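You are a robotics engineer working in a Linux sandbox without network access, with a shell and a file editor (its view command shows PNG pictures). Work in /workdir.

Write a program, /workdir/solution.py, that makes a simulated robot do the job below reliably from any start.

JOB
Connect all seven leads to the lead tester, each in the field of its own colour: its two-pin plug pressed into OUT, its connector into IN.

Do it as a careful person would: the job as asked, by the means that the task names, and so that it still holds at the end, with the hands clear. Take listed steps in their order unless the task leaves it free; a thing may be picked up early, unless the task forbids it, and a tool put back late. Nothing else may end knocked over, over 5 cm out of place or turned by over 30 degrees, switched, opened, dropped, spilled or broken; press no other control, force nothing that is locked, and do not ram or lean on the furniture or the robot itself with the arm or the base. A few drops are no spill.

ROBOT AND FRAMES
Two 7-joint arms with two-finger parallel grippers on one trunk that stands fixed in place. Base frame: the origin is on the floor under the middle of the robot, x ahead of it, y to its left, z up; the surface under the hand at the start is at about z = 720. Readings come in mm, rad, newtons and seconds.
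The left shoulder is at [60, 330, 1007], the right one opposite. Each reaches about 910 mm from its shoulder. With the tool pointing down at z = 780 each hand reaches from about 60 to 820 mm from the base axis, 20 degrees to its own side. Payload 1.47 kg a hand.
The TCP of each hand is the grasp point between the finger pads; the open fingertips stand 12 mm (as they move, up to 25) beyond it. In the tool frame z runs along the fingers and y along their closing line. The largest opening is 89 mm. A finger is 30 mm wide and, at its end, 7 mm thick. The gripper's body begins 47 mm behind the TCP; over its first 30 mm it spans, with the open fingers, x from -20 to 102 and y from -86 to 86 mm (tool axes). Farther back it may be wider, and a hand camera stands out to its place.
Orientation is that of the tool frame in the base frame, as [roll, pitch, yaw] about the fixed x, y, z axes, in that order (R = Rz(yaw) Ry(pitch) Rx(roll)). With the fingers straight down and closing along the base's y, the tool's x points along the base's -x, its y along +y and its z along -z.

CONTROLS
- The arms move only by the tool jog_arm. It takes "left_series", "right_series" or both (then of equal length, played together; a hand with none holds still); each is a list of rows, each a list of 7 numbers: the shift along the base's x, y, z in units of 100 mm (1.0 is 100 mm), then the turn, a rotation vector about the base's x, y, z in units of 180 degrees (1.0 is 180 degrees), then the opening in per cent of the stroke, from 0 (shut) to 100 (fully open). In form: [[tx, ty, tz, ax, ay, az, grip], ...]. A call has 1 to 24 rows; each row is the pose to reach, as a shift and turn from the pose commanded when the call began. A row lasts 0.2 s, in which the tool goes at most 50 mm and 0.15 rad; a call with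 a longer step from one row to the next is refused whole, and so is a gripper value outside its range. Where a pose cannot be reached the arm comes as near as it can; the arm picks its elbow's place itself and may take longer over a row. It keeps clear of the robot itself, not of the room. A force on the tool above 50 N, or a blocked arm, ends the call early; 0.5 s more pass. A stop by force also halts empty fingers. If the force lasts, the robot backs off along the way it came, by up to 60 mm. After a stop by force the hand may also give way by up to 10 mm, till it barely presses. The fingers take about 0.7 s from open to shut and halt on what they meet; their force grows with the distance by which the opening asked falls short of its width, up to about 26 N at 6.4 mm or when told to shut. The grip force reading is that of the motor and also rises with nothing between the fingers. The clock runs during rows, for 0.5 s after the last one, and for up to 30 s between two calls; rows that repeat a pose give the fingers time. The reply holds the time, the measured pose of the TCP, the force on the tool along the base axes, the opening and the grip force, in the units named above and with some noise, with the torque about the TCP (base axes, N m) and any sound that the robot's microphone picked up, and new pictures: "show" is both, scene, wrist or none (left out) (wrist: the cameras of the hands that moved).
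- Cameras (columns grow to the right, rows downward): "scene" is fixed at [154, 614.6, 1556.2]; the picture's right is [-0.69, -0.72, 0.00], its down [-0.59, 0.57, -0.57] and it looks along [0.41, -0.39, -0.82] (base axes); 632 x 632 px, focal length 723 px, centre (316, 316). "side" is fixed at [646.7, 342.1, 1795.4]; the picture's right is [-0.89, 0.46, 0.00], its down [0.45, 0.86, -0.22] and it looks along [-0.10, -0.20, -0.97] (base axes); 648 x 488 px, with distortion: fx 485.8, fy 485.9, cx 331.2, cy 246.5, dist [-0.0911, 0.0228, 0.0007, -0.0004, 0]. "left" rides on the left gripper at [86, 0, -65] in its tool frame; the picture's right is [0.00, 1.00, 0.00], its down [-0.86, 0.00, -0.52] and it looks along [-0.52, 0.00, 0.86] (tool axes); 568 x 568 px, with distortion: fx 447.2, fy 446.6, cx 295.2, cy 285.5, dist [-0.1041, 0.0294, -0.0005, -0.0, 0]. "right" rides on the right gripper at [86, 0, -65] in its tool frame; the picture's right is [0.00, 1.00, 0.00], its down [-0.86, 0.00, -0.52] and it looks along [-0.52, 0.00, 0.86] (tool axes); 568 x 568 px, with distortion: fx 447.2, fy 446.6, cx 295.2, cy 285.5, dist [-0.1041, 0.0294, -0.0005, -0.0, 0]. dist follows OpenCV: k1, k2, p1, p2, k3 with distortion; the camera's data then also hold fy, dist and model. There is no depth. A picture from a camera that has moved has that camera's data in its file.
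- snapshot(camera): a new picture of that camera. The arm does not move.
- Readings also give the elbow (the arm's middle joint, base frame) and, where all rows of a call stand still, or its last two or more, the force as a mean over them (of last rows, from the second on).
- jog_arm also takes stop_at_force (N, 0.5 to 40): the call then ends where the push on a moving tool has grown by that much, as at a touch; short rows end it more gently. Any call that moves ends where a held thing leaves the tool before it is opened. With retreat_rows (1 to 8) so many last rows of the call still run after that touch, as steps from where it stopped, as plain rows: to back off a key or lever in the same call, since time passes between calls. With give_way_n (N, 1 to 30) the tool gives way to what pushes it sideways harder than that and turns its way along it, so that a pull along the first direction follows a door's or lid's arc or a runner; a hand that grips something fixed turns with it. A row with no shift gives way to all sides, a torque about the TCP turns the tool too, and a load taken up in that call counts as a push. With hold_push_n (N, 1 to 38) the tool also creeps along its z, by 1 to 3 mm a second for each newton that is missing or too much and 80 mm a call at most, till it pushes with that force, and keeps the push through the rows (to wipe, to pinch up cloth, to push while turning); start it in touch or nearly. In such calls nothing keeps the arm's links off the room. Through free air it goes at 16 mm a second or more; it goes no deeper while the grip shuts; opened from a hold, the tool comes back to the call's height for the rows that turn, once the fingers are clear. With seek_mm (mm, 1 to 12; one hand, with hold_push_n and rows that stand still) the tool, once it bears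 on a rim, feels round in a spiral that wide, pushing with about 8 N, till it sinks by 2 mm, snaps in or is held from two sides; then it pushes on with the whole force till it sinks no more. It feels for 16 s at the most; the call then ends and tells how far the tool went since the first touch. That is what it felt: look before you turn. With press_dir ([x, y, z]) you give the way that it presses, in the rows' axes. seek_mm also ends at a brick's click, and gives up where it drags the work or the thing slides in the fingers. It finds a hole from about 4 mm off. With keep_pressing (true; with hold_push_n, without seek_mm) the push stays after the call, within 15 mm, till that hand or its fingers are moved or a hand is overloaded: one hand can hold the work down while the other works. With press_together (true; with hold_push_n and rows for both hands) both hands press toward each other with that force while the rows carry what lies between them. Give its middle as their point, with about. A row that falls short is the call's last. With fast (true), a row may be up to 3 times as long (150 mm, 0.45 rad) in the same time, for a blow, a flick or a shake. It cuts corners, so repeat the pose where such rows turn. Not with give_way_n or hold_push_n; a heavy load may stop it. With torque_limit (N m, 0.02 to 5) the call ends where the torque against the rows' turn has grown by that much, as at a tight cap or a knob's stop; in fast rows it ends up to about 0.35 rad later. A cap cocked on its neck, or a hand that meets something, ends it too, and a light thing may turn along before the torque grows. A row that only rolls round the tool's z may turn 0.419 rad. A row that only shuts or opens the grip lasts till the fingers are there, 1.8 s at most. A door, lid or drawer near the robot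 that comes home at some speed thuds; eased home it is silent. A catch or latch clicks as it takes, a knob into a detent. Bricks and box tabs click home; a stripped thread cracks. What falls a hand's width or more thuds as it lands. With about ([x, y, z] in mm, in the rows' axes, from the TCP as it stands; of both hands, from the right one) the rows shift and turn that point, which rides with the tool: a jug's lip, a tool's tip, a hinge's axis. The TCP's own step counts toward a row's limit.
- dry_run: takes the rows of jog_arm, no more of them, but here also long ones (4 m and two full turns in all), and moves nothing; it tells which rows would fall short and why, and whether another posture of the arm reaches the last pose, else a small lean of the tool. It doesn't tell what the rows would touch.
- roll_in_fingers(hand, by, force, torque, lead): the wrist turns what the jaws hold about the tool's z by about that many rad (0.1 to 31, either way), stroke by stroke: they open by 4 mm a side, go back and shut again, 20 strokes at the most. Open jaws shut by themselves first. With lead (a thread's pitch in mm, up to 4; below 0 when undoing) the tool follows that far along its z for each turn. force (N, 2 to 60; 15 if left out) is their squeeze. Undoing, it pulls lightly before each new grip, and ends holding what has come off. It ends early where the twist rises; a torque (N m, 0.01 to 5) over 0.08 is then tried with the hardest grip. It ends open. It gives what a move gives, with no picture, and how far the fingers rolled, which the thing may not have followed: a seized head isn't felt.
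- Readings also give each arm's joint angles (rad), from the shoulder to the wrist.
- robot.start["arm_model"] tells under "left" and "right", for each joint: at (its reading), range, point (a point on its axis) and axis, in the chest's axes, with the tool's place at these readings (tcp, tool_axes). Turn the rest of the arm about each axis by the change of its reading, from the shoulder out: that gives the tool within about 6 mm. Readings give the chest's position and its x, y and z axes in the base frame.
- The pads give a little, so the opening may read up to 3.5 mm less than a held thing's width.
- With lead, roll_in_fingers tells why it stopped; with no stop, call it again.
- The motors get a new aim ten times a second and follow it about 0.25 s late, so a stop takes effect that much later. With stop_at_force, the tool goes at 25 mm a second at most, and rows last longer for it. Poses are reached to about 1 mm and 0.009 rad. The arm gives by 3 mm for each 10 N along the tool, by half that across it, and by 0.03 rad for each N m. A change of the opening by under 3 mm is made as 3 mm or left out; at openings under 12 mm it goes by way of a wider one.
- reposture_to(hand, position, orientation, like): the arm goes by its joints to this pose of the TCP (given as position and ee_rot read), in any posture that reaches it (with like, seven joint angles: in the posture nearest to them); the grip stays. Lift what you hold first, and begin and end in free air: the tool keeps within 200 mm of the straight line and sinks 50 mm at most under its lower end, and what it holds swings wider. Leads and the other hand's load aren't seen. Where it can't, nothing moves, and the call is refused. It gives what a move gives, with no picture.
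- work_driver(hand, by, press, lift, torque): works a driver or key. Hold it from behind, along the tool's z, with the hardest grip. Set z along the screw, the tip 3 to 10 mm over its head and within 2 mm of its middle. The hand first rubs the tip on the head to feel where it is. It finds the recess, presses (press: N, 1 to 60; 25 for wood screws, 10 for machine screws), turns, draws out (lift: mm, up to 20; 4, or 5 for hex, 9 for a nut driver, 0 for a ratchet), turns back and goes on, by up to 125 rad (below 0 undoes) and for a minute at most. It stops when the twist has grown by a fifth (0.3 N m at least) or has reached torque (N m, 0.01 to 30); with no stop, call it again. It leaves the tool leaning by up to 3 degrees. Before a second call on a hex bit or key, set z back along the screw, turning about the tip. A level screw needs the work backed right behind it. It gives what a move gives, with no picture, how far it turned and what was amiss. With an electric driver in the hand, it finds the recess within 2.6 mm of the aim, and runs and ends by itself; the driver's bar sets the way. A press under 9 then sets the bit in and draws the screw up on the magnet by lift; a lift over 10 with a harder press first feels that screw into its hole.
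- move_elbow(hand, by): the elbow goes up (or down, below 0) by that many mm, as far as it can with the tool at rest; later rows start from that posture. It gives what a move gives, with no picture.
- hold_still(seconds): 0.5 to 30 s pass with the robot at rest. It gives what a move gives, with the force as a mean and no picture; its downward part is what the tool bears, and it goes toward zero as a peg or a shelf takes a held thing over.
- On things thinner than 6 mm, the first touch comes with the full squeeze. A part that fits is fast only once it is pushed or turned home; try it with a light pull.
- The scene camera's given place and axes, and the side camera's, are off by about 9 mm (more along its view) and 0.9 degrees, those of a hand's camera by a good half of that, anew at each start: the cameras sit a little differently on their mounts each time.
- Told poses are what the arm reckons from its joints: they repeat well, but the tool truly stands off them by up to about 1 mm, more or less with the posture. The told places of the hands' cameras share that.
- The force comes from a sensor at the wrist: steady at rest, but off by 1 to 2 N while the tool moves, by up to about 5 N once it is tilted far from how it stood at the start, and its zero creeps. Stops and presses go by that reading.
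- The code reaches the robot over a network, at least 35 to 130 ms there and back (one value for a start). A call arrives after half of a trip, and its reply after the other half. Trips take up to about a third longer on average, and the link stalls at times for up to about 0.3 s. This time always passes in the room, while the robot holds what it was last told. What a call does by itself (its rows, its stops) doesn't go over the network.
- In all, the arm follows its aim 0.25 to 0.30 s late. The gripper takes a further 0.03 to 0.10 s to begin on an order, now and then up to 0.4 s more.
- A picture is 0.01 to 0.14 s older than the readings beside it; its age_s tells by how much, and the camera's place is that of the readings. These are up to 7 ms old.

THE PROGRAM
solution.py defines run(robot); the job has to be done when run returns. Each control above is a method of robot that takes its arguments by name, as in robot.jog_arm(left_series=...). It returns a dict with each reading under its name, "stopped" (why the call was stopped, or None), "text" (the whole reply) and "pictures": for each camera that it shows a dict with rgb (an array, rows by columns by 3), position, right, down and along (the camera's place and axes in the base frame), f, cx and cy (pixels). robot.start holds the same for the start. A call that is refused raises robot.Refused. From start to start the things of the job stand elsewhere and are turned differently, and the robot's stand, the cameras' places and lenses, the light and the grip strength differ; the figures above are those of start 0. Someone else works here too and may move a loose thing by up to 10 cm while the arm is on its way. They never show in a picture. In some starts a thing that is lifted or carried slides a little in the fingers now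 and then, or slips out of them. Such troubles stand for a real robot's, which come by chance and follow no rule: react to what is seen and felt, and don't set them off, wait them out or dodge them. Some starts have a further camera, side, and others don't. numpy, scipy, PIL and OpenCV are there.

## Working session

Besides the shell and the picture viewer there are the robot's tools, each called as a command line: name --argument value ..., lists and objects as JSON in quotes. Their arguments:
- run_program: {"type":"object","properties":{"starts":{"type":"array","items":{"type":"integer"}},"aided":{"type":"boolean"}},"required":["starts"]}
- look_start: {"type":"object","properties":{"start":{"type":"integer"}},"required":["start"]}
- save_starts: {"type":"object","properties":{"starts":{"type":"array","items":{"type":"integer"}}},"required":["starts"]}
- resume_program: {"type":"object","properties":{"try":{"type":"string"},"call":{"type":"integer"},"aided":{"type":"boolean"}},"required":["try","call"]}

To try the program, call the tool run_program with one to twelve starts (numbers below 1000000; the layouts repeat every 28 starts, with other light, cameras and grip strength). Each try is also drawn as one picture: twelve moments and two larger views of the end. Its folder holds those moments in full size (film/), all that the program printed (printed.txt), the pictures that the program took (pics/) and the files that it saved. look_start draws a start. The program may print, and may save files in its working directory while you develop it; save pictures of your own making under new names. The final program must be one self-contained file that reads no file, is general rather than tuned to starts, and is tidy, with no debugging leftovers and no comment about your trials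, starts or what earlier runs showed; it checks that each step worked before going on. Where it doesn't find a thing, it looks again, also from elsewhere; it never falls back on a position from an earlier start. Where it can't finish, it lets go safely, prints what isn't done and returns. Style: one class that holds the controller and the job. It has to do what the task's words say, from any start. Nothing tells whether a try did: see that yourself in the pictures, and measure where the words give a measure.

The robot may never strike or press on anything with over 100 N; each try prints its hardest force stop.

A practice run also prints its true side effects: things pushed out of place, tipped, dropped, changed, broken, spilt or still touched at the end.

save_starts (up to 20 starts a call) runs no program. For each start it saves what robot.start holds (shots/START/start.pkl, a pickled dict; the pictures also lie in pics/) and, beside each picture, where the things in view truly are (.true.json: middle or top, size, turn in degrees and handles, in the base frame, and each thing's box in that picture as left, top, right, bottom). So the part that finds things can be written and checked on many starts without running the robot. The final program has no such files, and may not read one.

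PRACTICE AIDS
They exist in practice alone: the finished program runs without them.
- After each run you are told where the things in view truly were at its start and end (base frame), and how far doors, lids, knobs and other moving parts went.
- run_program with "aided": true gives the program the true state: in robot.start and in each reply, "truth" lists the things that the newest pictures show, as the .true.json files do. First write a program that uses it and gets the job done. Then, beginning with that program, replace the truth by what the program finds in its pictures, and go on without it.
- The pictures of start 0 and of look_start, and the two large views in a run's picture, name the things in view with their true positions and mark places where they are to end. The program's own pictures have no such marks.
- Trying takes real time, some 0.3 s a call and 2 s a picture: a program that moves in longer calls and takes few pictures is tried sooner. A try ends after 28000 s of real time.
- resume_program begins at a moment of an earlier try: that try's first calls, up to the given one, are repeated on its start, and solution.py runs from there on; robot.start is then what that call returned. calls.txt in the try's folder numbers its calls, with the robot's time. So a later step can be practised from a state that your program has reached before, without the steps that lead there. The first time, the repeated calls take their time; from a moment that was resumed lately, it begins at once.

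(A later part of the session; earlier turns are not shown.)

```bash
cd /workdir; cat src/e_see.py
```

```text
# ---------------------------------------------------------------- seeing the leads
# Colours are taken relative to the bare table beside them: mean contrast() and the spread of its brightness.

TABLE_TINT = np.array([-0.45, -0.10, -0.01])
TINTS = {'grey': (-0.05, 0.10, 0.08, 0.20), 'green': (-0.45, -0.42, -0.08, 0.22), 'brown': (-0.55, 0.36, -0.22, 0.22),
         'blue': (-0.21, -0.25, 0.70, 0.22), 'white': (0.52, 0.08, 0.05, 0.16), 'red': (-0.37, 1.00, -0.46, 0.22),
         'black': (-0.85, 0.09, 0.08, 0.20), 'brass': (0.0, 0.24, -0.48, 0.35),
         'table': (0.0, 0.0, 0.0, 0.14), 'shadow': (-0.38, 0.0, 0.0, 0.22), 'sunlit': (0.35, 0.03, -0.07, 0.22),
         'casing': (-0.35, -0.16, 0.30, 0.30)}
DAYLIGHT = np.array([0.0, -0.022, 0.06])
# The upright faces of a hanging end catch the window's light, in which colourless plastic looks bluish.
DAYLIT = {'white': (0.2, -0.01, 0.19, 0.25), 'grey': (-0.15, -0.01, 0.21, 0.25), 'black': (-0.8, -0.01, 0.21, 0.25)}
# What a lead's plastic may pass for in a sheen or in shade, and how much that counts for it: where a lead of that
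# other colour may be, and where none can be.
KIN = {'black': {'grey': (0.4, 0.9), 'brown': (-0.2, 0.8)}, 'grey': {'white': (0.1, 0.5), 'black': (-0.2, 0.5)},
       'white': {'grey': (0.2, 0.9)}, 'brown': {'red': (0.1, 0.5), 'black': (-0.2, 0.0)}, 'red': {'brown': (0.2, 0.5)}, 'green': {}, 'blue': {}}


def panel_white(view, tester):
    """Samples of contrast() on the plain rim of the tester's top."""
    pixels = project(view['pose'], apply(tester, grid(-79, 28, -120, 120, 1)[::107, ::48]))
    return list(sample(contrast(view['rgb']), pixels)[open_sight(view, pixels)])


def cast_on_tester(view, tester):
    """For each pixel the depth at which it meets the tester (huge if it misses), and that point in its frame."""
    camera = (inverse(tester) @ view['pose']).astype(np.float32)
    rays = cv2.transform(RAYS, camera[:3, :3])
    rays[rays == 0] = 1e-9
    low, high = ((np.float32(corner) - camera[:3, 3]) / rays for corner in
                 ((TESTER_NEAR - 1, -TESTER_END - 1, -TESTER_HEIGHT), (TESTER_FAR + 1, TESTER_END + 1, 0)))
    enter, leave = np.minimum(low, high).max(-1), np.maximum(low, high).min(-1)
    depth = np.where((enter < leave) & (enter > 0), enter, np.float32(9999))
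    return depth, camera[:3, 3] + rays * depth[..., None]


def table_shade(colours, bare, white):
    """The colour that the table has, or would have, at each pixel."""
    small, bare = (cv2.resize(a, None, fx=0.125, fy=0.125, interpolation=cv2.INTER_AREA)
                   for a in (colours, bare.astype(np.float32)))
    shade = np.zeros_like(small) + (white + TABLE_TINT).astype(np.float32)
    for blur, spread in ((14, (0.5, 0.06, 0.1)), (7, (0.3, 0.04, 0.07)), (4, (0.18, 0.03, 0.05))):
        weight = (bare * np.exp(-0.5 * (((small - shade) / spread) ** 2).sum(-1))).astype(np.float32)[..., None]
        shade = ((cv2.GaussianBlur(small * weight, (0, 0), blur) + 0.01 * shade)
                 / (cv2.GaussianBlur(weight, (0, 0), blur)[..., None] + 0.01))
    return cv2.resize(shade, (SIZE, SIZE))


def unlikeness(tint, material):
    """Squared distance of each pixel's tint from a material's, in units of its spread."""
    *mean, spread = material
    hue = np.array([0, mean[1], mean[2]])
    cover = (np.diag([spread, 0.025, 0.03]) ** 2 + np.diag([0, 1, 1]) * (0.08 ** 2 * hue @ hue)
             + 0.05 * np.outer(hue, hue) + np.outer(DAYLIGHT, DAYLIGHT))
    whiten = np.linalg.cholesky(np.linalg.inv(cover)).T
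    return cv2.transform(cv2.transform(tint, np.c_[whiten, -whiten @ mean]) ** 2, np.ones((1, 3)))


def classify(view, tester, white):
    """Adds to a view each pixel's material, how sure that is, and where the tester shows."""
    smooth = cv2.GaussianBlur(view['rgb'].astype(np.float32), (0, 0), 0.9)
    colours = contrast(smooth)
    view['depth'], view['hit'] = cast_on_tester(view, tester)
    tint = colours - table_shade(colours, (view['blind'] == 0) & (view['depth'] > 9000), white)
    apart = {name: unlikeness(tint, material) for name, material in TINTS.items()}
    glare = smooth[..., 1] * ((tint[..., 0] > 0.15) & (smooth.min(-1) > 150))
    apart['white'] = apart['white'] * np.clip((242 - glare) / 20, 0, 1) - np.clip((glare - 205) / 3, 0, 8)
    table = np.stack([*apart.values(), np.full((SIZE, SIZE), 14, np.float32)])
    best, second = np.partition(table, 1, axis=0)[:2]
    view['evidence'] = {name: np.clip((np.where(apart[name] == best, second, best) - apart[name]) * 20, -100, 100)
                        .astype(np.int8) for name in (*FIELDS, 'brass')}
    view['daylit'] = {name: np.clip((best - unlikeness(tint, material)) * 30, -100, 100).astype(np.int8)
                      for name, material in DAYLIT.items()}
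    view['bare'] = ((np.minimum(np.minimum(apart['table'], apart['shadow']), apart['sunlit']) == best)
                    & (colours[..., 1] < white[1]))
    return view


def sight(view, colour, known=(), absent=(), hanging=False):
    """Two maps from -1 to 1 (0: can't tell): does a pixel show this lead's plastic, and does it show brass?

    Known parts, given as (kind, pose), are blanked out; absent are the colours of leads that cannot be there."""
    plastic, brass = (view['evidence'][name].astype(np.float32) / 100 for name in (colour, 'brass'))
    if hanging and colour in DAYLIT:
        plastic = np.maximum(plastic, view['daylit'][colour] / np.float32(100))
    brass = np.maximum(brass, np.minimum(plastic, -0.01))
    for name, worth in KIN[colour].items():
        plastic = np.where(view['evidence'][name] > -20, np.maximum(plastic, worth[name in absent]), plastic)
    alike = np.abs(view['hit'][..., 1] - socket_place(colour, 'plug')[1]) < 24
    if colour in ('white', 'grey'):
        alike = cv2.dilate((panel_picture(view['hit']).min(-1) > 140).astype(np.uint8), np.ones((5, 5), np.uint8)) > 0
    alike &= (view['depth'] < 9000) & (view['hit'][..., 2] > -4)
    maps = np.stack([np.where(alike, np.minimum(plastic, 0.1), plastic), brass], -1)
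    for kind, part in known:
        maps[cv2.dilate(covered(view, *part_blocks(kind, part)), np.ones((5, 5), np.uint8)) > 0] = -0.3
    maps[view['blind'] > 0] = 0
    return {'view': view, 'maps': maps, 'matrix': LENS @ inverse(view['pose'])[:3], 'eye': view['pose'][:3, 3]}


def sights_of(sights, place):
    """The sights that show a place, less the pixels in which the tester stands before it."""
    out = []
    for s in sights:
        u, v, depth = s['matrix'] @ np.append(place, 1)
        if depth > 40 and -15 < min(u, v) / depth and max(u, v) / depth < SIZE + 15:
            out.append(dict(s, maps=s['maps'] * (s['view']['depth'] > depth - 25)[..., None], scale=FOCUS / depth))
    return out


def softened(sights, blur):
    return [dict(s, maps=cv2.GaussianBlur(s['maps'], (0, 0), blur * s['scale'])) for s in sights]


def look_up(maps, homogeneous):
    depth = np.maximum(homogeneous[..., 2, :], 1.0)
    return cv2.remap(maps, homogeneous[..., 0, :] / depth, homogeneous[..., 1, :] / depth, cv2.INTER_LINEAR)


def pose_scores(sights, skin, poses):
    """The evidence (mm2) within the part's outline, summed over the sights, for each of many poses."""
    points, areas, brass = skin
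    corners = np.vstack([points.T, np.ones(len(points))]).astype(np.float32)
    facets = np.vstack([areas.T, -(points * areas).sum(1)]).astype(np.float32)
    total = np.zeros(len(poses))
    for s in sights:
        eye = np.einsum('nji,nj->ni', poses[:, :3, :3], s['eye'] - poses[:, :3, 3])
        shown = np.maximum(np.c_[eye, np.ones(len(eye))].astype(np.float32) @ facets, 0)
        values = look_up(s['maps'], ((s['matrix'] @ poses).astype(np.float32).reshape(-1, 4) @ corners)
                         .reshape(len(poses), 3, -1))
        total += (shown * np.where(brass, 1.5 * values[..., 1], values[..., 0])).sum(1) / np.linalg.norm(eye, axis=1)
    bottom = (poses[:, 2].astype(np.float32) @ corners).min(1)
    return total - 8.0 * len(sights) * np.maximum(TABLE - 1 - bottom, 0) ** 2


def many_moves(sixes):
    out = np.tile(np.eye(4), (len(sixes), 1, 1))
    out[:, :3, :3], out[:, :3, 3] = Rotation.from_rotvec(sixes[:, 3:]).as_matrix(), sixes[:, :3]
    return out


def climb(sights, skin, part, spread, rounds, count, stiffness=0.0):
    """Score and pose of the best fit near a pose, by a random search that narrows; spread is in the part's frame."""
    random = np.random.default_rng(0)
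    mean, shape = np.zeros(6), np.eye(6)
    for _ in range(rounds):
        half = random.standard_normal((count // 2, 6)) @ np.linalg.cholesky(shape).T
        tries = mean + np.vstack([half, -half])
        scores = pose_scores(sights, skin, part @ many_moves(tries * spread)) - stiffness * (tries ** 2).sum(1)
        best = tries[np.argsort(-scores)[:count // 6]]
        shape = 0.3 * shape + 0.7 * (best - mean).T @ (best - mean) / len(best) + 1e-6 * np.eye(6)
        mean = best.mean(0)
    part = part @ small_move(mean * spread)
    return pose_scores(sights, skin, part[None])[0], part


def outline(view, kind, part):
    """Masks of a part's plastic and brass in a view, and each pixel's distance from them."""
    blocks = list(zip(part_blocks(kind, part), PIECES[kind]))
    body, pins = (covered(view, *(points for points, piece in blocks if piece[3] == made_of)) > 0
                  for made_of in ('plastic', 'brass'))
    return body, pins, cv2.distanceTransform((~(body | pins)).astype(np.uint8), cv2.DIST_L2, 3)


def likeness(sights, kind, part):
    """How well a pose explains the pictures: up to 1, high where the outline is filled and stands free."""
    sums, counts = np.zeros(3), np.zeros(3)
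    for s in sights:
        body, pins, away = outline(s['view'], kind, part)
        ring = (away > 1.5 * s['scale']) & (away < 5 * s['scale'])
        for k, values in enumerate((s['maps'][body, 0], -s['maps'][ring, 0], s['maps'][pins & ~body, 1])):
            sums[k] += values.sum()
            counts[k] += np.count_nonzero(values)
    fill, free, pins = sums / (counts + 30)
    return min(fill, fill / 2 + free - 0.5) + (0.4 * min(pins - 0.3, 0) if kind == 'plug' else 0)


def adapted(s, kind, part):
    """A sight in which the plastic near a part is told from the rest by the colours inside and around its outline."""
    (body, _, away), free = outline(s['view'], kind, part), s['view']['blind'] == 0
    inside = (cv2.distanceTransform(body.astype(np.uint8), cv2.DIST_L2, 3) > 1.5 * s['scale']) & free
    zone = (away < 9 * s['scale']) & free
    ring = zone & (away > 2.5 * s['scale'])
    if min(inside.sum(), ring.sum()) < 40:
        return s
    colours = cv2.transform(cv2.GaussianBlur(s['view']['rgb'].astype(np.float32), (0, 0), 0.8),
                            np.array([(1, 1, 1), (9, -9, 0), (-4, -4, 8)]) / 36)
    near, far = (cKDTree(known[::max(len(known) // 400, 1)]).query(colours[zone], k=[20])[0][:, 0] + 0.4
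                 for known in (colours[inside], colours[ring]))
    maps = s['maps'].copy()
    maps[zone, 0] = np.clip(2 * (far - near) / (far + near), -1, 1)
    return dict(s, maps=maps)


def polished(sights, kind, part):
    """A part's pose, fitted more finely by the colours that it has just here."""
    for _ in range(2):
        own = [adapted(s, kind, part) for s in sights_of(sights, part[:3, 3])]
        _, part = climb(softened(own, 0.6), SKINS[kind][1], part, np.array((1, 1, 1, 0.15, 0.06, 0.06)), 9, 72)
    return part


def lumps(sights, places, count):
    """Those of the places at which the sights show a lump of the lead's colour."""
    votes, seen = np.zeros(len(places)), np.zeros(len(places))
    corners = np.pad(np.vstack([places.T, np.ones(len(places))]), ((0, 0), (0, -len(places) % 1000)), mode='edge')
    for s in sights:
        known = (s['maps'][..., 0] != 0).astype(np.float32)
        scale = FOCUS / max(1.2 * (s['eye'][2] - TABLE), 180)
        inner, outer = (cv2.GaussianBlur(s['maps'][..., 0] + known, (0, 0), 5.5 * scale),
                        cv2.blur(s['maps'][..., 0] + known, (int(90 * scale),) * 2))
        at = (s['matrix'] @ corners).astype(np.float32)
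        lump, known, depth = look_up(np.stack([inner - outer, known, s['view']['depth']], -1),
                                     at.reshape(3, -1, 1000).swapaxes(0, 1)).reshape(-1, 3)[:len(places)].T
        known = known * (depth > at[2, :len(places)] - 5)
        votes += lump * known
        seen += known
    votes, found = votes / (seen + 0.7), []
    while len(found) < count and votes.max() > 0.15:
        found.append(places[np.argmax(votes)])
        votes[np.linalg.norm(places - found[-1], axis=1) < 24] = 0
    return found


def fit_part(sights, kind, place, stance):
    """The best pose of a part near a place: 'lying' flat on the table, 'hanging' by its cord, or turned in 'any' way."""
    sights, lying = sights_of(sights, place), stance == 'lying'
    freedom = np.array([1, 1, 0, 0, 0, 1]) if lying else np.ones(6)
    sixes = np.c_[np.random.default_rng(0).normal(0, 3, (1200, 3)), Rotation.random(1200, random_state=0).as_rotvec()]
    if lying:
        place, sixes[:, 5] = np.append(place[:2], TABLE + LYING[kind]), np.linspace(0, 2 * np.pi, len(sixes))
    seeds = pose(place) @ many_moves(sixes[::4 if lying else 1] * freedom) @ pose(X * 4)
    if stance == 'hanging':
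        seeds = pose(place, turn(Y * np.pi / 2)) @ many_moves(np.vstack([sixes * (2.5, 1.5, 1.5, 0, tilt, tilt) for tilt in (0.2, 0.55)]))
        seeds = seeds @ many_moves(np.outer(np.arange(len(seeds)), (0, 0, 0, 1, 0, 0)))
    soft = softened(sights, 2.0)
    seeds = list(seeds[np.argsort(-pose_scores(soft, SKINS[kind][0], seeds))[:3 if lying else 9]])
    seeds += [] if stance == 'hanging' else [part @ pose(-8 * X, turn(Z * np.pi)) for part in seeds[:2]]
    fits = [climb(soft, SKINS[kind][0], part, freedom * (3, 3, 3, 0.4, 0.2, 0.2), 5, 60) for part in seeds]
    seeds = [part for _, part in sorted(fits, key=lambda fit: -fit[0])[:2 if lying else 3]]
    seeds += [] if lying else [rolled(seeds[0], degrees) for degrees in (45, 90, 135)]
    sharp = softened(sights, 0.8)
    score, part = max((climb(sharp, SKINS[kind][1], part, freedom * (1, 1, 1, 0.15, 0.06, 0.06), 5 if lying else 9, 72)
                       for part in seeds), key=lambda fit: fit[0])
    return {'pose': part, 'score': score, 'likeness': likeness(sights, kind, part)}


def fit_anyhow(sights, kind, place):
    """The best pose of a part near a place; it is taken to lie flat unless another pose fits clearly better."""
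    flat, free = (fit_part(sights, kind, place, stance) for stance in ('lying', 'any'))
    return flat if flat['score'] > 0.95 * free['score'] else free


def best_fits(sights, kinds, room, count, stance=None):
    """Fits of some kinds of end to the lumps that the sights show among some places, the likeliest first."""
    fits = [dict(fit_part(sights, kind, lump, stance) if stance else fit_anyhow(sights, kind, lump), kind=kind)
            for lump in lumps(sights, room[room[:, 2] > TABLE + 4], count) for kind in kinds]
    return sorted((fit for fit in fits if fit['likeness'] > 0.15), key=lambda fit: -fit['likeness'])


def differ(first, second):
    """Has anything moved between two pictures of a camera at rest?"""
    change = cv2.GaussianBlur(np.log((first + 20.0) / (second + 20.0)), (0, 0), 2)
    return (np.abs(change - change.mean((0, 1))).max(-1) > 0.2).sum() > 25
```

```bash
cd /workdir; sed -n 1,440p src/h_job.py
```

```text
# ---------------------------------------------------------------- the job
# One hand lifts a lead by an end and the other takes the end that hangs down. The plug goes in, then the connector.
# The fields are done from right to left, and each cord's slack is left on the side that is done.

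TIME_LIMIT = 4500.0


class Setback(Exception):
    """A step didn't work."""


class LeadJob:
    def __init__(self, robot):
        self.robot, self.now = robot, robot.start
        self.chains = {hand: arm_chain(robot.start, hand) for hand in HANDS}
        self.openings = {hand: OPEN for hand in HANDS}
        self.mounts = {hand: np.eye(4) for hand in HANDS}
        self.whites = {}
        self.tester, self.tester_known = None, False
        self.room = walls(560)
        self.loose = {}
        self.guesses = {}
        self.recent = {}
        self.held = {}
        self.failed_picks = []
        self.laid = []
        self.seated = set()

    # ------------------------------------------------------------ controls

    def tool(self, hand):
        return pose(self.now[hand + '_position'], Rotation.from_euler('xyz', self.now[hand + '_ee_rot']).as_matrix())

    def joints(self, hand):
        return np.array(self.now[hand + '_joint angles'])

    def gap(self, hand):
        return self.now[hand + '_finger_gap']

    def drive(self, hands, stages, step=45.0, swing=0.14, rest=0, **options):
        """Takes tools along straight lines through stages of targets; returns why they were stopped, or None."""
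        path = joint_steps([self.tool(hand) for hand in hands], stages, step, swing)
        path += path[-1:] * rest
        for first in range(0, len(path), 22):
            series = {}
            for hand, goals in zip(hands, zip(*path[first:first + 22])):
                start = self.tool(hand)
                series[hand + '_series'] = np.array([[*(goal - start)[:3, 3] / 100, *turn_vector(goal @ inverse(start)) / np.pi,
                                                      100 * self.openings[hand] / OPEN] for goal in goals]).tolist()
            self.now = self.robot.jog_arm(**series, **options)
            if self.now['stopped']:
                return self.now['stopped']
        return None

    def move(self, hand, *targets, opening=None, **options):
        if opening is not None:
            self.openings[hand] = opening
        return self.drive([hand], [[target] for target in targets or [self.tool(hand)]], **options)

    def go(self, hand, *targets, **options):
        stopped = self.move(hand, *targets, **options)
        if stopped:
            raise Setback(stopped)

    def reposture(self, hand, goal, joints):
        try:
            self.now = self.robot.reposture_to(hand=hand, position=goal[:3, 3].tolist(), like=joints.tolist(),
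                                               orientation=Rotation.from_matrix(goal[:3, :3]).as_euler('xyz').tolist())
        except self.robot.Refused:
            return False
        return not self.now['stopped']

    def picture(self, hand):
        return self.robot.snapshot(camera=hand)['pictures'][hand]

    def look(self, hand):
        view = make_view(self.picture(hand), hand, self.tool(hand), self.gap(hand), self.mounts[hand])
        return classify(view, self.tester, self.whites[hand]) if self.whites else view

    # ------------------------------------------------------------ getting about

    def parked(self, hand):
        return arm_at(self.chains[hand], PARKED)[0]

    def solids(self, hand, without=None, joints=None):
        """Blocks round all that this hand may not touch. Unless its joints are given, an empty other arm is parked."""
        blocks = list(self.room)
        if hand:
            mate = other(hand)
            if joints is None:
                joints = self.joints(mate) if mate in self.held else PARKED
            blocks += arm_blocks(self.chains[mate], joints, 28 if mate in self.held else OPEN)
        if self.tester is not None:
            blocks.append(block(self.tester, TESTER_NEAR - 3, TESTER_FAR + 3, -TESTER_END - 3, TESTER_END + 3, -TESTER_HEIGHT, 0))
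        blocks += [part_block(end[1], part) for end, part in self.loose.items() if end != without]
        return blocks + [part_block(end[1], upright(self.tester, *end, SEATED[end[1]])) for end in self.seated if end != without]

    def surroundings(self, hand):
        blocks = self.solids(hand, joints=self.joints(other(hand)))
        return eased(blocks, arm_balls(self.chains[hand], self.joints(hand), self.gap(hand)))

    def cords(self):
        """Blocks round the room that cords may take up."""
        blocks = [block(np.eye(4), 180, 1500, -1500, 1500, 0, TABLE + 70)]
        for colour in {colour for colour, _ in self.seated}:
            blocks.append(block(self.tester @ pose(socket_place(colour, 'plug')), -110, 70, -90, 70, 0, 150))
        for hand in self.held:
            blocks.append(block(self.tool(hand), -80, -10, -60, 60, 0, 350))
        return blocks

    def ways(self, hand, goal, legs):
        """Ways of the empty hand to a pose from which the legs can be run.

        Each is (targets, posture): the posture, if any, is taken by the joints at the second target."""
        chain, gap, solids = self.chains[hand], self.openings[hand], self.solids(hand)
        near, wide = packed(solids), packed(solids + self.cords())
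        up, over = raised(chain, self.tool(hand), gap), raised(chain, goal, gap)
        for way in ([([goal], gap, wide)], [([up], gap, near), ([over], gap, wide), ([goal], gap, near)]):
            joints = rehearse(chain, self.joints(hand), way)
            if joints is not None and abs(joints[2]) < 0.7 and rehearse(chain, joints, legs) is not None:
                yield [targets[0] for targets, _, _ in way], None
        for swivel in SWIVELS:
            posture = posture_near(chain, swivel, over)
            if posture is not None and rehearse(chain, posture, [([over, goal], gap, near)] + legs) is not None:
                yield [up, over, goal], posture

    def visit(self, hand, goal, legs=()):
        """Brings the empty hand to a pose from which the legs can be run; False where there is no way."""
        for targets, posture in self.ways(hand, goal, list(legs)):
            self.park(other(hand))
            if posture is not None:
                self.rise(hand)
                if not self.reposture(hand, targets[1], posture):
                    self.park(hand)
                    if not self.reposture(hand, targets[1], posture):
                        continue
            self.go(hand, *(targets if posture is None else [goal]))
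            return True
        return False

    def glide(self, hand, postures):
        """Takes an arm by its joints through postures that lie close together."""
        for posture in postures:
            if not self.reposture(hand, arm_at(self.chains[hand], posture)[0], posture):
                raise Setback('the arm cannot change its posture')

    def run_any(self, hand, routes, step=45.0, swing=0.14, beyond=(), **options):
        """Runs the first of some routes that the arm can follow without touching anything; False if there is none.

        The arm must be able to go on through the poses beyond. If need be, it takes another posture on the first leg."""
        chain, gap, solids, routes = self.chains[hand], self.gap(hand), self.surroundings(hand), list(routes)
        for seed, route in itertools.product([None] + SWIVELS + LEANING, routes):
            found = passage(chain, self.joints(hand), seed, [(steps(route[0], [*route, *beyond], step, swing), gap, solids)])
            if found:
                self.glide(hand, found[0])
                self.go(hand, *route, step=step, swing=swing, **options)
                return True
        return False

    def run_together(self, stages):
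        """Moves both hands through stages, each a target for each hand, if the arms can."""
        stages = [[stage[hand] for hand in HANDS] for stage in stages]
        if not rehearse_together([self.chains[hand] for hand in HANDS], [self.joints(hand) for hand in HANDS],
                                 stages, self.solids(None)):
            return False
        stopped = self.drive(HANDS, stages, *GENTLE, stop_at_force=12)
        if stopped:
            raise Setback(stopped)
        return True

    def rise(self, hand):
        up = raised(self.chains[hand], self.tool(hand), self.openings[hand])
        if distance(up, self.tool(hand))[0] > 8:
            self.go(hand, up)

    def straighten(self, hand):
        """Raises the elbow over the line from the shoulder to the wrist; the tool keeps its pose."""
        legs = [([self.tool(hand)], self.gap(hand), self.surroundings(hand))]
        found = passage(self.chains[hand], self.joints(hand), SWIVELS[0], legs)
        if found and len(found[0]) > 1:
            self.glide(hand, found[0])

    def is_out(self, hand):
        return distance(self.parked(hand), self.tool(hand))[0] > 15

    def park(self, hand):
        if self.is_out(hand) and hand not in self.held:
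            self.rise(hand)
            if not self.reposture(hand, self.parked(hand), PARKED):
                self.go(hand, self.parked(hand))

    def handy(self, place):
        """The hand to look at a place with: the one that is out already, if it is not too far."""
        return min(HANDS, key=lambda hand: np.linalg.norm(place - self.chains[hand]['points'][0]) - 150 * self.is_out(hand))

    def view_of(self, hand, place, direction, reach):
        """A view of a place along a direction, or None where the hand can't take one."""
        heading = yaw_of(self.tool(hand))
        for change in np.radians((0, 35, -35, 70, -70, 110, -110, 180)):
            goal = looking_at(place, unit(np.array(direction, float)), reach, heading + change)
            if any(posture is None for _, posture in itertools.islice(self.ways(hand, goal, []), 1)):
                self.visit(hand, goal)
                return self.look(hand)
        goal = looking_at(place, unit(np.array(direction, float)), reach, np.pi + SIDE[hand] * 0.7)
        return self.look(hand) if self.visit(hand, goal) else None

    # ------------------------------------------------------------ taking stock

    def survey(self):
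        views = []
        for hand in HANDS:
            for x, y, lean in ((380, 300, 0), (520, 290, -0.17), (520, 60, -0.17), (370, 60, 0)):
                place = (x, SIDE[hand] * y + (40 if y < 100 else 0), 1060)
                if self.visit(hand, pose(place, facing(np.pi + SIDE[hand] * 0.44, lean))):
                    views.append(self.look(hand))
        return views

    def take_stock(self):
        views = self.survey()
        self.tester, match = find_tester(views)
        if match < 0.3:
            raise Setback('the tester is not in sight')
        close = []
        for hand in HANDS[::-1]:
            place = apply(self.tester, (-28, SIDE[hand] * 70, 0))
            for heading, lean, reach in ((10, 0, 260), (10, -35, 200), (60, 25, 200), (100, 50, 190)):
                axes = facing(np.pi + SIDE[hand] * np.radians(heading), np.radians(lean))
                if self.visit(hand, pose(place - axes @ (CAMERA + reach * np.array([-0.34, 0, 0.94])), axes)):
                    close.append(self.look(hand))
        for reach in (14.0, 5.0):
            tracks = [(view, track_tester(view, self.tester, reach)) for view in views + close]
            self.tester, self.mounts = calibrate([(view, *track[1:]) for view, track in tracks if track], self.tester)
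            for view in views + close:
                mounted(view, self.mounts[view['hand']])
        self.whites = {hand: np.median([white for view in views + close if view['hand'] == hand
                                        for white in panel_white(view, self.tester)], axis=0) for hand in HANDS}
        views = [classify(view, self.tester, self.whites[view['hand']]) for view in views]
        for colour in FIELDS:
            self.find_lead(views, colour)
        left, things = map_table(views, self.tester, self.loose.values())
        self.room = walls(left) + things
        self.tester_known = True

    def find_lead(self, views, colour):
        """Notes where the ends of a lead lie flat on the table."""
        plane = grid(240, 980, -520, 680, 4).reshape(-1, 3) + Z * (TABLE + 8)
        known = []
        for end in self.free_ends(colour):
            sights = [sight(view, colour, known) for view in views]
            fits = [fit_part(sights, end[1], place, 'lying') for place in lumps(sights, plane, 4)]
            best = max(fits, key=lambda fit: fit['likeness'], default=None)
            self.loose.pop(end, None)
            if best and best['likeness'] > 0.3:
                self.loose[end], self.guesses[colour] = best['pose'], best['pose'][:3, 3]
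                known.append((end[1], best['pose']))

    # ------------------------------------------------------------ finding a lead

    def free_ends(self, colour):
        return [(colour, kind) for kind in PIECES if (colour, kind) not in self.seated]

    def held_part(self, hand):
        return self.tool(hand) @ inverse(self.held[hand]['grip'])

    def sights(self, views, colour, known=(), hanging=False):
        """What views show of a lead's plastic, less the ends that are known, seated or held."""
        alike = [colour, *(() if hanging else KIN[colour])]
        known = [*known, *((end[1], upright(self.tester, *end, SEATED[end[1]])) for end in self.seated if end[0] in alike),
                 *((hold['end'][1], self.held_part(hand)) for hand, hold in self.held.items())]
        absent = [name for name in FIELDS if hanging or not self.free_ends(name)]
        return [sight(view, colour, known, absent, hanging) for view in views if view]

    def look_closely(self, colour, place):
        """Looks from two sides for a lead's ends at a place, and notes those that are there; they are no fixed things."""
        hand = self.handy(place)
        views = [self.view_of(hand, place, self.tester[:3, :3] @ (0.25, side * 0.45, -1), 280)
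                 for side in (SIDE[hand], -SIDE[hand])]
        known, ends = [], self.free_ends(colour)
        while ends:
            fits = best_fits(self.sights(views, colour, known), [kind for _, kind in ends], box_points(90, 90, -40, 40, 4) + place, 3)
            if not fits or fits[0]['likeness'] < 0.35:
                break
            end = colour, fits[0]['kind']
            self.loose[end], self.recent[end] = fits[0]['pose'], views
            self.room = [solid for solid in self.room if distance(solid[0], self.loose[end])[0] > 45]
            known.append((end[1], fits[0]['pose']))
            ends.remove(end)

    def locate(self, colour):
        """Looks for a lead's free ends: where it was last, then all over the table."""
        guess, axes = np.append(self.guesses.get(colour, apply(self.tester, -180 * X))[:2], TABLE), self.tester[:3, :3]
        hand, ends = self.handy(guess), self.free_ends(colour)
        self.loose = {end: part for end, part in self.loose.items() if end not in ends}
        for everywhere in (False, True):
            if everywhere:
                views, room = self.survey(), box_points(370, 600, 8, 120, 7) + (610, 80, TABLE)
            else:
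                views = [self.view_of(hand, guess + axes @ (0, side * 70, 0), axes @ (0.2, -side * 0.1, -1), 400)
                         for side in (-SIDE[hand], SIDE[hand])]
                room = box_points(260, 320, 8, 90, 6) + guess
            visited = []
            for fit in best_fits(self.sights(views, colour), [kind for _, kind in ends], room, 4):
                place = fit['pose'][:3, 3]
                if not all(end in self.loose for end in ends) and all(np.linalg.norm(place - seen) > 60 for seen in visited):
                    self.look_closely(colour, place)
                    visited.append(place)
            if any(end in self.loose for end in ends):
                return

    # ------------------------------------------------------------ planning how to take an end up

    def can_seat(self, hand, end, grip):
        return stretch(self.chains[hand], upright(self.tester, *end, SEATED[end[1]]) @ grip) < 638

    def air_holds(self, hand, end):
        """The holds from which a hand can seat an end that it takes where that stands or hangs; the best first."""
        kind = end[1]
        grips = [slanted_grip(np.radians(slant), FINGER_FRONT[kind], -LYING[kind] - 6, WIDTH[kind]) for slant in AIR_SLANTS[kind]]
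        return [{'hand': hand, 'end': end, 'grip': grip, 'width': WIDTH[kind], 'seating': self.can_seat(hand, end, grip)}
                for grip in [grip for grip in grips if self.can_seat(hand, end, grip)] or grips]

    def role_cost(self, hand, end):
        """How ill it suits that this hand has this end, and the other hand the other end."""
        plug_hand = hand if end[1] == 'plug' else other(hand)
        return (40 * (not self.air_holds(plug_hand, (end[0], 'plug'))[0]['seating'])
                + 20 * (not self.air_holds(other(plug_hand), (end[0], 'connector'))[0]['seating'])
                + 14 * (plug_hand == 'right' and end[0] != FIELDS[-1]))

    def laying_cost(self, end):
        """How ill it suits to lay a lead out by this end and take it anew; the more often, the worse."""
        return self.role_cost(self.best_hand(end), end) + 9 + 4 * sum(colour == end[0] for colour, _ in self.laid)

    def keeping_cost(self, hold):
        return self.role_cost(hold['hand'], hold['end']) + 20 * (not hold['seating'])

    def may_keep(self, hold):
        """Is it better to go on from this hold than to lay the lead out?"""
        return mate_of(hold['end']) in self.seated or self.keeping_cost(hold) <= min(self.laying_cost(hold['end']), 54)

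    def best_hand(self, end):
        return min(HANDS, key=lambda hand: self.role_cost(hand, end))

    def picks(self, end, manner):
        """Ways to take a loose end in one of the MANNERS, the best first."""
        kind, part, solids, found = end[1], self.loose[end], packed(self.solids(None, end)), []
        rolls, skews, bite = MANNERS[manner]
        grips = SEATING_GRIPS[kind] if manner == 'seating' else LIFTING_GRIPS
        for (rank, (slant, round_part, spin)), roll, skew, face in itertools.product(enumerate(grips), rolls, skews, (0, 180)):
            width, half = (2 * LYING[kind], WIDTH[kind] / 2) if round_part else (WIDTH[kind], LYING[kind])
            width, front = (CORD_WIDTH, -31) if manner == 'cord' else (width, FINGER_FRONT[kind] + max(20 - abs(slant), 0) / 4)
            askew, opening = rolled(spun(rolled(part, face + round_part), skew), roll), width + max(14, 0.75 * abs(skew))
            for depth in np.arange(-half - 3, half - max(bite, 4 + width / 2 * np.sin(np.radians(abs(roll)))), 1.0):
                grip = spun(slanted_grip(np.radians(slant), front, depth, width), spin)
                pick, grip = askew @ grip, rolled(np.eye(4), round_part) @ grip
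                hands = [hand for hand in HANDS if stretch(self.chains[hand], pick) < 642
                         and (manner != 'seating' or self.can_seat(hand, end, grip))]
                if pick[2, 2] > -0.45 or not hands:
                    break
                if room_for_fingers(pick, (width, opening), solids) > 0.9:
                    cost = 0.4 * rank + abs(roll) / 6 + abs(skew) / 6 + (depth + half) / 2 + 5 * (manner == 'cord')
                    cost += 8 * sum(is_near(pick, failed, 15, 0.5) for failed in self.failed_picks)
                    found += [{'hand': hand, 'end': end, 'pick': pick, 'width': width, 'opening': opening, 'grip': grip,
                               'seating': manner == 'seating', 'cost': cost + stretch(self.chains[hand], pick) / 300}
                              for hand in hands]
                    break
        return sorted(found, key=lambda plan: plan['cost'])

    def in_front(self, y, height):
        """The place at some y and height in the free strip between the robot and the tester."""
        along = apply(inverse(self.tester), (450, y, 0))[1]
        return np.array([np.clip(apply(self.tester, (-185, along, 0))[0], 340, 430), y, TABLE + height])

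    def hanging_place(self, holder, height=130):
        return self.in_front(SIDE[holder] * 60, height)

    def abreast(self, hand, caught):
        """Where a hand goes first with an end that it has caught at a pose."""
        return pose(caught[:3, 3] + (0, SIDE[hand] * 70, 70), facing(INWARD[hand]))

    def hanging_routes(self, hand, start, last):
        """Routes that lift a lead by one end till it hangs free, and bring it round the seated leads to a last pose."""
        x, y, _ = apply(inverse(self.tester), start[:3, 3])
        places, taken = [start[:3, 3]], [socket_place(*end)[1] for end in self.seated]
        if taken and x > -150:
            beside = min(min(y, min(taken) - 150), max(y, max(taken) + 110), key=lambda beside: abs(beside - y))
            places = apply(self.tester, [(x, beside, 0), (-170, beside, 0)])
        places = [in_reach(self.chains[hand], pose(np.append(place[:2], HANGING), DOWN))[:3, 3] for place in [*places, last[:3, 3]]]
        return [[shifted(start, 50 * Z)] + turning_route(places, yaw_of(start), change) + [last]
                for change in both_ways(yaw_of(start), yaw_of(last))]

    def offering(self, hold):
        """The tool pose at which the other end of a held lead hangs at the hanging place."""
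        hand = hold['hand']
        return pose(self.hanging_place(hand) + (55, 0, 310), facing(INWARD[hand] * is_backward(hold['grip'])))

    def offering_routes(self, hold, start):
        return self.hanging_routes(hold['hand'], start, self.offering(hold))

    def free_rows(self, rows, offsets):
        """Some values of y in front of the tester, sorted by how free the table is at offsets from them."""
        taken = [apply(part, -back * X) for part in self.loose.values() for back in (0, 60, 120, 170)] + [1000 * X]
        return sorted(rows, key=lambda y: -min(90, *(
            np.linalg.norm(taken - self.in_front(y + offset, 0), axis=1).min() for offset in offsets)))

    def laying_poses(self, hold, places, side):
        """Tool poses that hold an end just over some places on the table, its tip turned from one side."""
        grip = hold['grip']
        for level, place, away in itertools.product((1, 0), places, (1.57, 2.2, 3.0)):
            backward = is_backward(grip)
            axes = facing(yaw_of(self.tester) - side * away + np.pi * backward, level * np.arcsin(grip[0, 2]) * (1 - 2 * backward))
            yield pose(place + Z * (overhang(axes, hold) + 22), axes)

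    def laying_routes(self, hold, start):
        """Routes that bring a held end just over the table, turned so that it is easily taken again."""
        hand, end = hold['hand'], hold['end']
        if mate_of(end) in self.seated:
            side = SIDE[min(HANDS, key=lambda hand: (not self.air_holds(hand, end)[0]['seating'], hand == 'left'))]
            places = apply(self.tester, socket_place(*end) + [(-x, y, -TESTER_HEIGHT) for x in (130, 180, 90) for y in (0, -50, 50)])
            places = places[places[:, 0] > 320]
        else:
            side = SIDE[self.best_hand(end)]
            rows = self.free_rows((20, 80, -40, 140, -100), side * np.array([-30, 60, 150, 240]))[:3]
            places = [self.in_front(y, 0) for y in rows]
            for down in self.laying_poses(hold, places, side):
                last = in_reach(self.chains[hand], pose(self.in_front(down[1, 3] + side * 230, 420), facing(yaw_of(down))))
                half = shifted(between(last, down, 0.6), 70 * Z)
                yield from (route + [half, down] for route in self.hanging_routes(hand, start, last))
        for down in self.laying_poses(hold, places, side):
            yield [shifted(start, Z * max(TABLE + 130 - start[2, 3], 0)), shifted(down, 90 * Z), down]

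    def completed(self, plan, routes):
        """The plan with one of the routes to follow the pick, if the arm can run it."""
        hand, width, over = plan['hand'], plan['width'], way_in(plan['pick'], 70)
        solids = packed(self.solids(hand, plan['end']))
        approach = ([plan['pick']], plan['opening'], solids)
        for route in routes if any(self.ways(hand, over, [approach])) else ():
            legs = [approach, (route, width, solids)]
            if any(self.ways(hand, over, legs)):
```

```bash
cd /workdir; sed -n 441,720p src/h_job.py
```

```text
                return dict(plan, route=route, legs=legs)
        return None

    def snags(self, plan):
        """Is the arm too short to bring the lead round the seated ones, in whose loops it may catch?"""
        places = even_points(np.array([tool[:3, 3] for tool in self.offering_routes(plan, plan['pick'])[0]]), 20)
        x, y, _ = apply(inverse(self.tester), places).T
        return any(((np.abs(x) < 50) & (np.abs(y - socket_place(*end)[1]) < 70)).any() for end in self.seated)

    def plan_lifting(self, colour):
        """A plan that offers a lead to the other hand, or else lays it out where that can be done; or None.

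        A cord keeps a kink by the end that it has hung from, so that end is the one to take again."""
        def cost(plan):
            kink = mate_of(plan['end']) in self.laid and plan['end'] not in self.laid
            return plan['cost'] + min(self.keeping_cost(plan), self.laying_cost(plan['end'])) + 12 * kink + 16 * self.snags(plan)

        plans = [plan for end in self.free_ends(colour) if end in self.loose
                 for manner in MANNERS for plan in self.picks(end, manner)[:40]]
        for plan in sorted(plans, key=cost):
            routes = self.offering_routes if self.may_keep(plan) else self.laying_routes
            whole = self.completed(plan, itertools.islice(routes(plan, plan['pick']), 12))
            if whole:
                return whole
        return None

    def plan_seating(self, end):
        """A plan that takes a loose connector to its socket, where its plug is seated; or None."""
        for plan in self.picks(end, 'seating') if end in self.loose and end[1] == 'connector' else ():
            over = upright(self.tester, *end, TIP[end[1]] + 110) @ plan['grip']
            routes = [[shifted(plan['pick'], 70 * Z), shifted(over, self.tester[:3, :3] @ (-60, y, 0))] for y in (-150, -70, 0)]
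            whole = plan['cost'] < 12 and self.completed(plan, routes)
            if whole:
                return whole
        return None

    def plan(self, colour):
        ends = self.free_ends(colour)
        return self.plan_lifting(colour) if len(ends) == 2 else self.plan_seating(ends[0])

    # ------------------------------------------------------------ taking up and putting down

    def aim(self, plan):
        """Looks at an end once more from over it; returns the pose for gripping it."""
        hand, end = plan['hand'], plan['end']
        self.visit(hand, way_in(plan['pick'], 70), plan['legs'])
        before = self.loose.pop(end)
        self.guesses[end[0]] = before[:3, 3]
        earlier, view = self.recent.pop(end, []), self.look(hand)
        sights = self.sights([view] + earlier, end[0])
        fit = fit_anyhow(sights, end[1], before[:3, 3]) if earlier else fit_part(sights, end[1], before[:3, 3], 'lying')
        part = min(fit['pose'], rolled(fit['pose'], 180), key=lambda part: distance(part, before)[1])
        least = 0.1 if is_near(part, before, 4, 0.12) else 0.35
        if min(fit['likeness'], likeness(sights_of(sights[:1], part[:3, 3]), end[1], part) + 0.15) < least:
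            part = before
            if likeness([adapted(s, end[1], part) for s in sights_of(sights[:1], part[:3, 3])], end[1], part) < 0.6:
                self.loose.pop(mate_of(end), None)
                self.failed_picks.append(plan['pick'])
                raise Setback('it is not where it was')
        pick = part @ inverse(before) @ plan['pick']
        pick = shifted(pick, Z * max(TABLE + 1 - lowest(hand_at(pick, plan['width'])), 0))
        room = room_for_fingers(pick, (plan['width'], plan['opening']), packed(self.solids(None)))
        if not is_near(part, before, 8, 0.35) or room < -0.5:
            if earlier:
                self.loose[end], self.recent[end] = part, [view] + earlier[-2:]
            else:
                self.loose.pop(mate_of(end), None)
                self.look_closely(end[0], part[:3, 3])
            raise Setback('it does not lie as it seemed to')
        return pick

    def shut(self, hold):
        """Shuts the fingers; returns by how much they stay wider than the end that they should hold."""
        self.go(hold['hand'], opening=0)
        return self.gap(hold['hand']) - hold['width']

    def grip(self, hold):
        error = self.shut(hold)
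        if not -2 < error < 8:
            raise Setback('the fingers have not got it')
        self.held[hold['hand']] = dict(hold, seating=hold['seating'] and error < 1.5)

    def take(self, plan):
        """Takes a loose end and carries it along the plan's route."""
        hand, pick = plan['hand'], self.aim(plan)
        self.loose.pop(mate_of(plan['end']), None)
        self.failed_picks.append(pick)
        self.go(hand, way_in(pick, 25), opening=plan['opening'], step=15)
        self.go(hand, pick, stop_at_force=8)
        self.grip(plan)
        self.failed_picks.pop()
        if self.may_keep(plan):
            self.go(hand, *plan['route'], step=30)
        else:
            self.lay_out(hand, plan['route'])

    def lay_out(self, hand, route):
        """Lays a lead down along a route, once it has stopped swinging and so cannot land beyond the table's edge."""
        self.go(hand, *route[:-2], step=30)
        self.now = self.robot.hold_still(seconds=15)
        self.go(hand, *route[-2:], step=22)
        self.set_down(hand)

    def pull_out(self, end):
        """Takes a seated end out again, to start its lead afresh."""
        for hand in sorted(HANDS, key=lambda hand: self.role_cost(hand, end)):
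            hold = self.air_holds(hand, end)[0]
            home = upright(self.tester, *end, SEATED[end[1]]) @ hold['grip']
            way = [home @ pose(-back * Z) for back in (110, 15)]
            if hold['seating'] and self.visit(hand, self.above(hand, way[0])):
                self.go(hand, opening=hold['width'] + 12)
                if self.run_any(hand, [way], *GENTLE, stop_at_force=12):
                    self.go(hand, home, stop_at_force=12)
                    self.grip(hold)
                    self.seated.discard(end)
                    self.loose.pop(mate_of(end), None)
                    return self.go(hand, shifted(home, 50 * Z), step=5)
                self.go(hand, opening=OPEN)
        raise Setback('the hands cannot get at it')

    def withdraw(self, hand):
        """Opens the fingers a little, draws them off what they held, and lifts the hand clear."""
        self.held.pop(hand, None)
        self.move(hand, opening=min(self.gap(hand) + 9, OPEN))
        self.move(hand, self.tool(hand) @ pose(-55 * Z), step=20)
        tool = self.tool(hand)
        aside = (-40, SIDE[hand] * 70 * (other(hand) in self.held), max(TABLE + 260 - tool[2, 3], 0))
        self.run_any(hand, [[pose(tool[:3, 3] + aside, facing(heading))] for heading in (yaw_of(tool), INWARD[hand])])
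        self.move(hand, opening=OPEN)

    def set_down(self, hand):
        """Lowers a held end till it touches and lets go of it. Where that frees the lead, looks how it lies."""
        self.move(hand, shifted(self.tool(hand), -30 * Z), step=10, stop_at_force=3)
        end, place = self.held[hand]['end'], self.held_part(hand)[:3, 3]
        self.guesses[end[0]] = place
        self.withdraw(hand)
        if not self.held:
            self.laid.append(end)
            self.look_closely(end[0], place)

    def put_down(self, hand):
        """Lays a held end on the table in front of the tester. A hand with the other end goes down beside it."""
        hold, mate, side = self.held[hand], other(hand), SIDE[hand]
        if mate in self.held:
            self.come_abreast()
            axes = facing(INWARD[hand])
            height = overhang(axes, hold) + 12
            if not any(self.run_together([{hand: pose(self.in_front(y, height) - 20 * X, axes),
                                           mate: pose(self.in_front(y - side * 190, 190), facing(INWARD[mate]))}])
                       for y in self.free_rows(side * np.array([110, 60, 160, 10]), (-40, 0, 40))):
                raise Setback('the hands cannot lay it down')
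        else:
            self.park(mate)
            self.run_any(hand, self.laying_routes(hold, self.tool(hand)), step=30, stop_at_force=15)
        self.set_down(hand)

    # ------------------------------------------------------------ taking an end that hangs

    def wait_till_still(self, hand):
        """Waits until nothing swings in the picture of a hand's camera."""
        for _ in range(12):
            pictures = [self.picture(hand)['rgb']]
            for seconds in (0.5, 0.7):
                self.now = self.robot.hold_still(seconds=seconds)
                pictures.append(self.picture(hand)['rgb'])
                if differ(pictures[0], pictures[-1]):
                    break
            else:
                return
            self.now = self.robot.hold_still(seconds=6)

    def views_of_hanging(self, hand, place):
        """Views of what hangs at a place, once it is still: two by this hand, and one by the hand that it hangs from."""
        views = []
        for directions in HANGING_VIEWS:
            if any(self.visit(hand, looking_at(place, unit(np.array([x, -SIDE[hand] * y, -1])), 310, np.pi + SIDE[hand] * 0.4))
                   for x, y in directions):
                if not views:
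                    self.wait_till_still(other(hand))
                views.append(self.look(hand))
        return views and views + [self.look(other(hand))]

    def see_hanging(self, hand, end, place):
        """The pose of the end that hangs from the other hand near a place, and the sights that show it."""
        holder = other(hand)
        for shift in (0 * X, (-30, -SIDE[holder] * 50, -10), (0, SIDE[holder] * 100, 0)):
            self.run_any(holder, [[shifted(self.tool(holder), shift)]] if any(shift) else [], step=12)
            views = self.views_of_hanging(hand, place)
            if views:
                self.tester, sights = followed(views, self.tester), self.sights(views, end[0], hanging=True)
                for fit in best_fits(sights, [end[1]], box_points(110, 130, -90, 100, 5) + place, 2, 'hanging'):
                    if fit['likeness'] > 0.2 and fit['pose'][2, 3] > TABLE + 35:
                        return polished(sights, end[1], fit['pose']), sights
        raise Setback('its hanging end is not in sight')

    def approaches(self, hand, end, part):
        """Holds of a hanging end that keep the hand off its cord, each with the end's pose for the face to take it by."""
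        found = []
        for (rank, hold), face in itertools.product(enumerate(self.air_holds(hand, end)), (part, rolled(part, 180))):
            tool = face @ hold['grip']
            dip = np.arcsin(-tool[2, 2])
            if 0 < dip < min(1.15, 2.23 - np.arcsin(hold['grip'][0, 2])) and tool[2, 0] < 0.2:
                found.append((rank + 10 * max(0.6 - dip, 0), hold, face))
        return [choice[1:] for choice in sorted(found, key=lambda choice: choice[0])]

    def catching(self, hand, hold, face, foreseen=None):
        """The postures by which a hand gets before a hanging end, if it can take it so and carry it off; else None."""
        chain, solids = self.chains[hand], self.solids(hand, joints=foreseen)
        wide, near = (solids + [block(pose(apply(face, -45 * X)), -half, half, -half, half, 0, 260)] for half in (30, 4))
        way = [face @ hold['grip'] @ pose(-back * Z) for back in (130, 60, 0)]
        legs = [(way[:1], OPEN, eased(wide, arm_balls(chain, self.joints(hand), OPEN))), (way, hold['width'] + 30, packed(near))]
        back = [([self.abreast(hand, way[-1])], hold['width'], packed(self.solids(None)))]
        for seed in [None] + SWIVELS + LEANING if -1.2 < SIDE[hand] * bearing(way[0]) < 0.3 else ():
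            found = passage(chain, self.joints(hand), seed, legs)
            if found and any(passage(chain, found[1], seed, back) for seed in (None, SWIVELS[0])):
                return found[0]
        return None

    def present(self, hand, end, part):
        """Moves the holding hand so that this hand can take the hanging end; returns where that will hang."""
        holder, choices = other(hand), []
        for (rank, (hold, face)), height, aside in itertools.product(enumerate(self.approaches(hand, end, part)), (130, 180), (0.2, 0.5, 0.85)):
            for angle in both_ways(bearing(face @ hold['grip']), -SIDE[hand] * aside):
                choices.append((abs(angle) + 0.4 * rank + height / 100 + 3 * aside, angle, height, hold, face))
        clear = packed(self.solids(None))
        choices.sort(key=lambda choice: choice[0])
        for errors, (_, angle, height, hold, face) in itertools.product(((-0.2, 0.2), (0,)), choices):
            place = self.hanging_place(holder, height)
            if abs(angle) > 5 or (abs(angle) < 0.25 and np.linalg.norm(place - part[:3, 3]) < 25):
                continue
            route = orbit(self.tool(holder), part[:3, 3], angle, place - part[:3, 3])
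            joints = rehearse(self.chains[holder], self.joints(holder), [(route, 28, clear)])
            joints = joints if joints is None else posture_near(self.chains[holder], SWIVELS[0], route[-1])
            faces = [pose(place, turn(Z * (angle + error)) @ face[:3, :3]) for error in errors]
            if (joints is not None and abs(joints[6]) < 2.75
                    and all(self.catching(hand, hold, face, joints) is not None for face in faces)):
                if not self.run_any(holder, [route], step=12, swing=0.1):
                    self.park(hand)
                    self.go(holder, *route, step=12, swing=0.1)
                return place
        raise Setback('its hanging end cannot be got at')

    def close_in(self, hold, part, sights):
        """Looks once more at a hanging end from close by, and grips it. Where it sits askew, the hand turns round it."""
        hand, (colour, kind) = hold['hand'], hold['end']
        self.go(hand, part @ hold['grip'] @ pose(-130 * Z))
        part = polished(sights + self.sights([self.look(hand)], colour, hanging=True), kind, part)
        self.go(hand, part @ hold['grip'] @ pose(-60 * Z), opening=hold['width'] + 30)
        self.go(hand, part @ hold['grip'], step=20)
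        for skew in (16, -16):
            if not 1.5 < self.shut(hold) < 8:
                break
            self.go(hand, opening=hold['width'] + 14)
            self.run_any(hand, [[rolled(part, skew) @ hold['grip']]], swing=0.06, rest=5)
        self.grip(hold)

    def offer(self, hand):
        """Lifts a held lead till its other end hangs at the hanging place."""
        for detour in ([], [[self.above(hand, shifted(self.tool(hand), 40 * Z))]]):
            self.run_any(hand, detour, *GENTLE)
            if self.run_any(hand, self.offering_routes(self.held[hand], self.tool(hand)), step=30):
                return
        raise Setback('the hand cannot lift it')

    def catch(self, hand):
        """Takes the end that hangs from the other hand."""
        holder = other(hand)
        end, place = mate_of(self.held[holder]['end']), self.hanging_place(holder)
        if distance(self.tool(holder), self.offering(self.held[holder]))[0] > 30:
            self.park(hand)
            self.offer(holder)
        for _ in range(4):
            self.straighten(holder)
            part, sights = self.see_hanging(hand, end, place)
            for hold, face in self.approaches(hand, end, part):
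                postures = self.catching(hand, hold, face)
                if postures is not None:
                    self.glide(hand, postures)
                    return self.close_in(hold, face, sights)
            place = self.present(hand, end, part)
```

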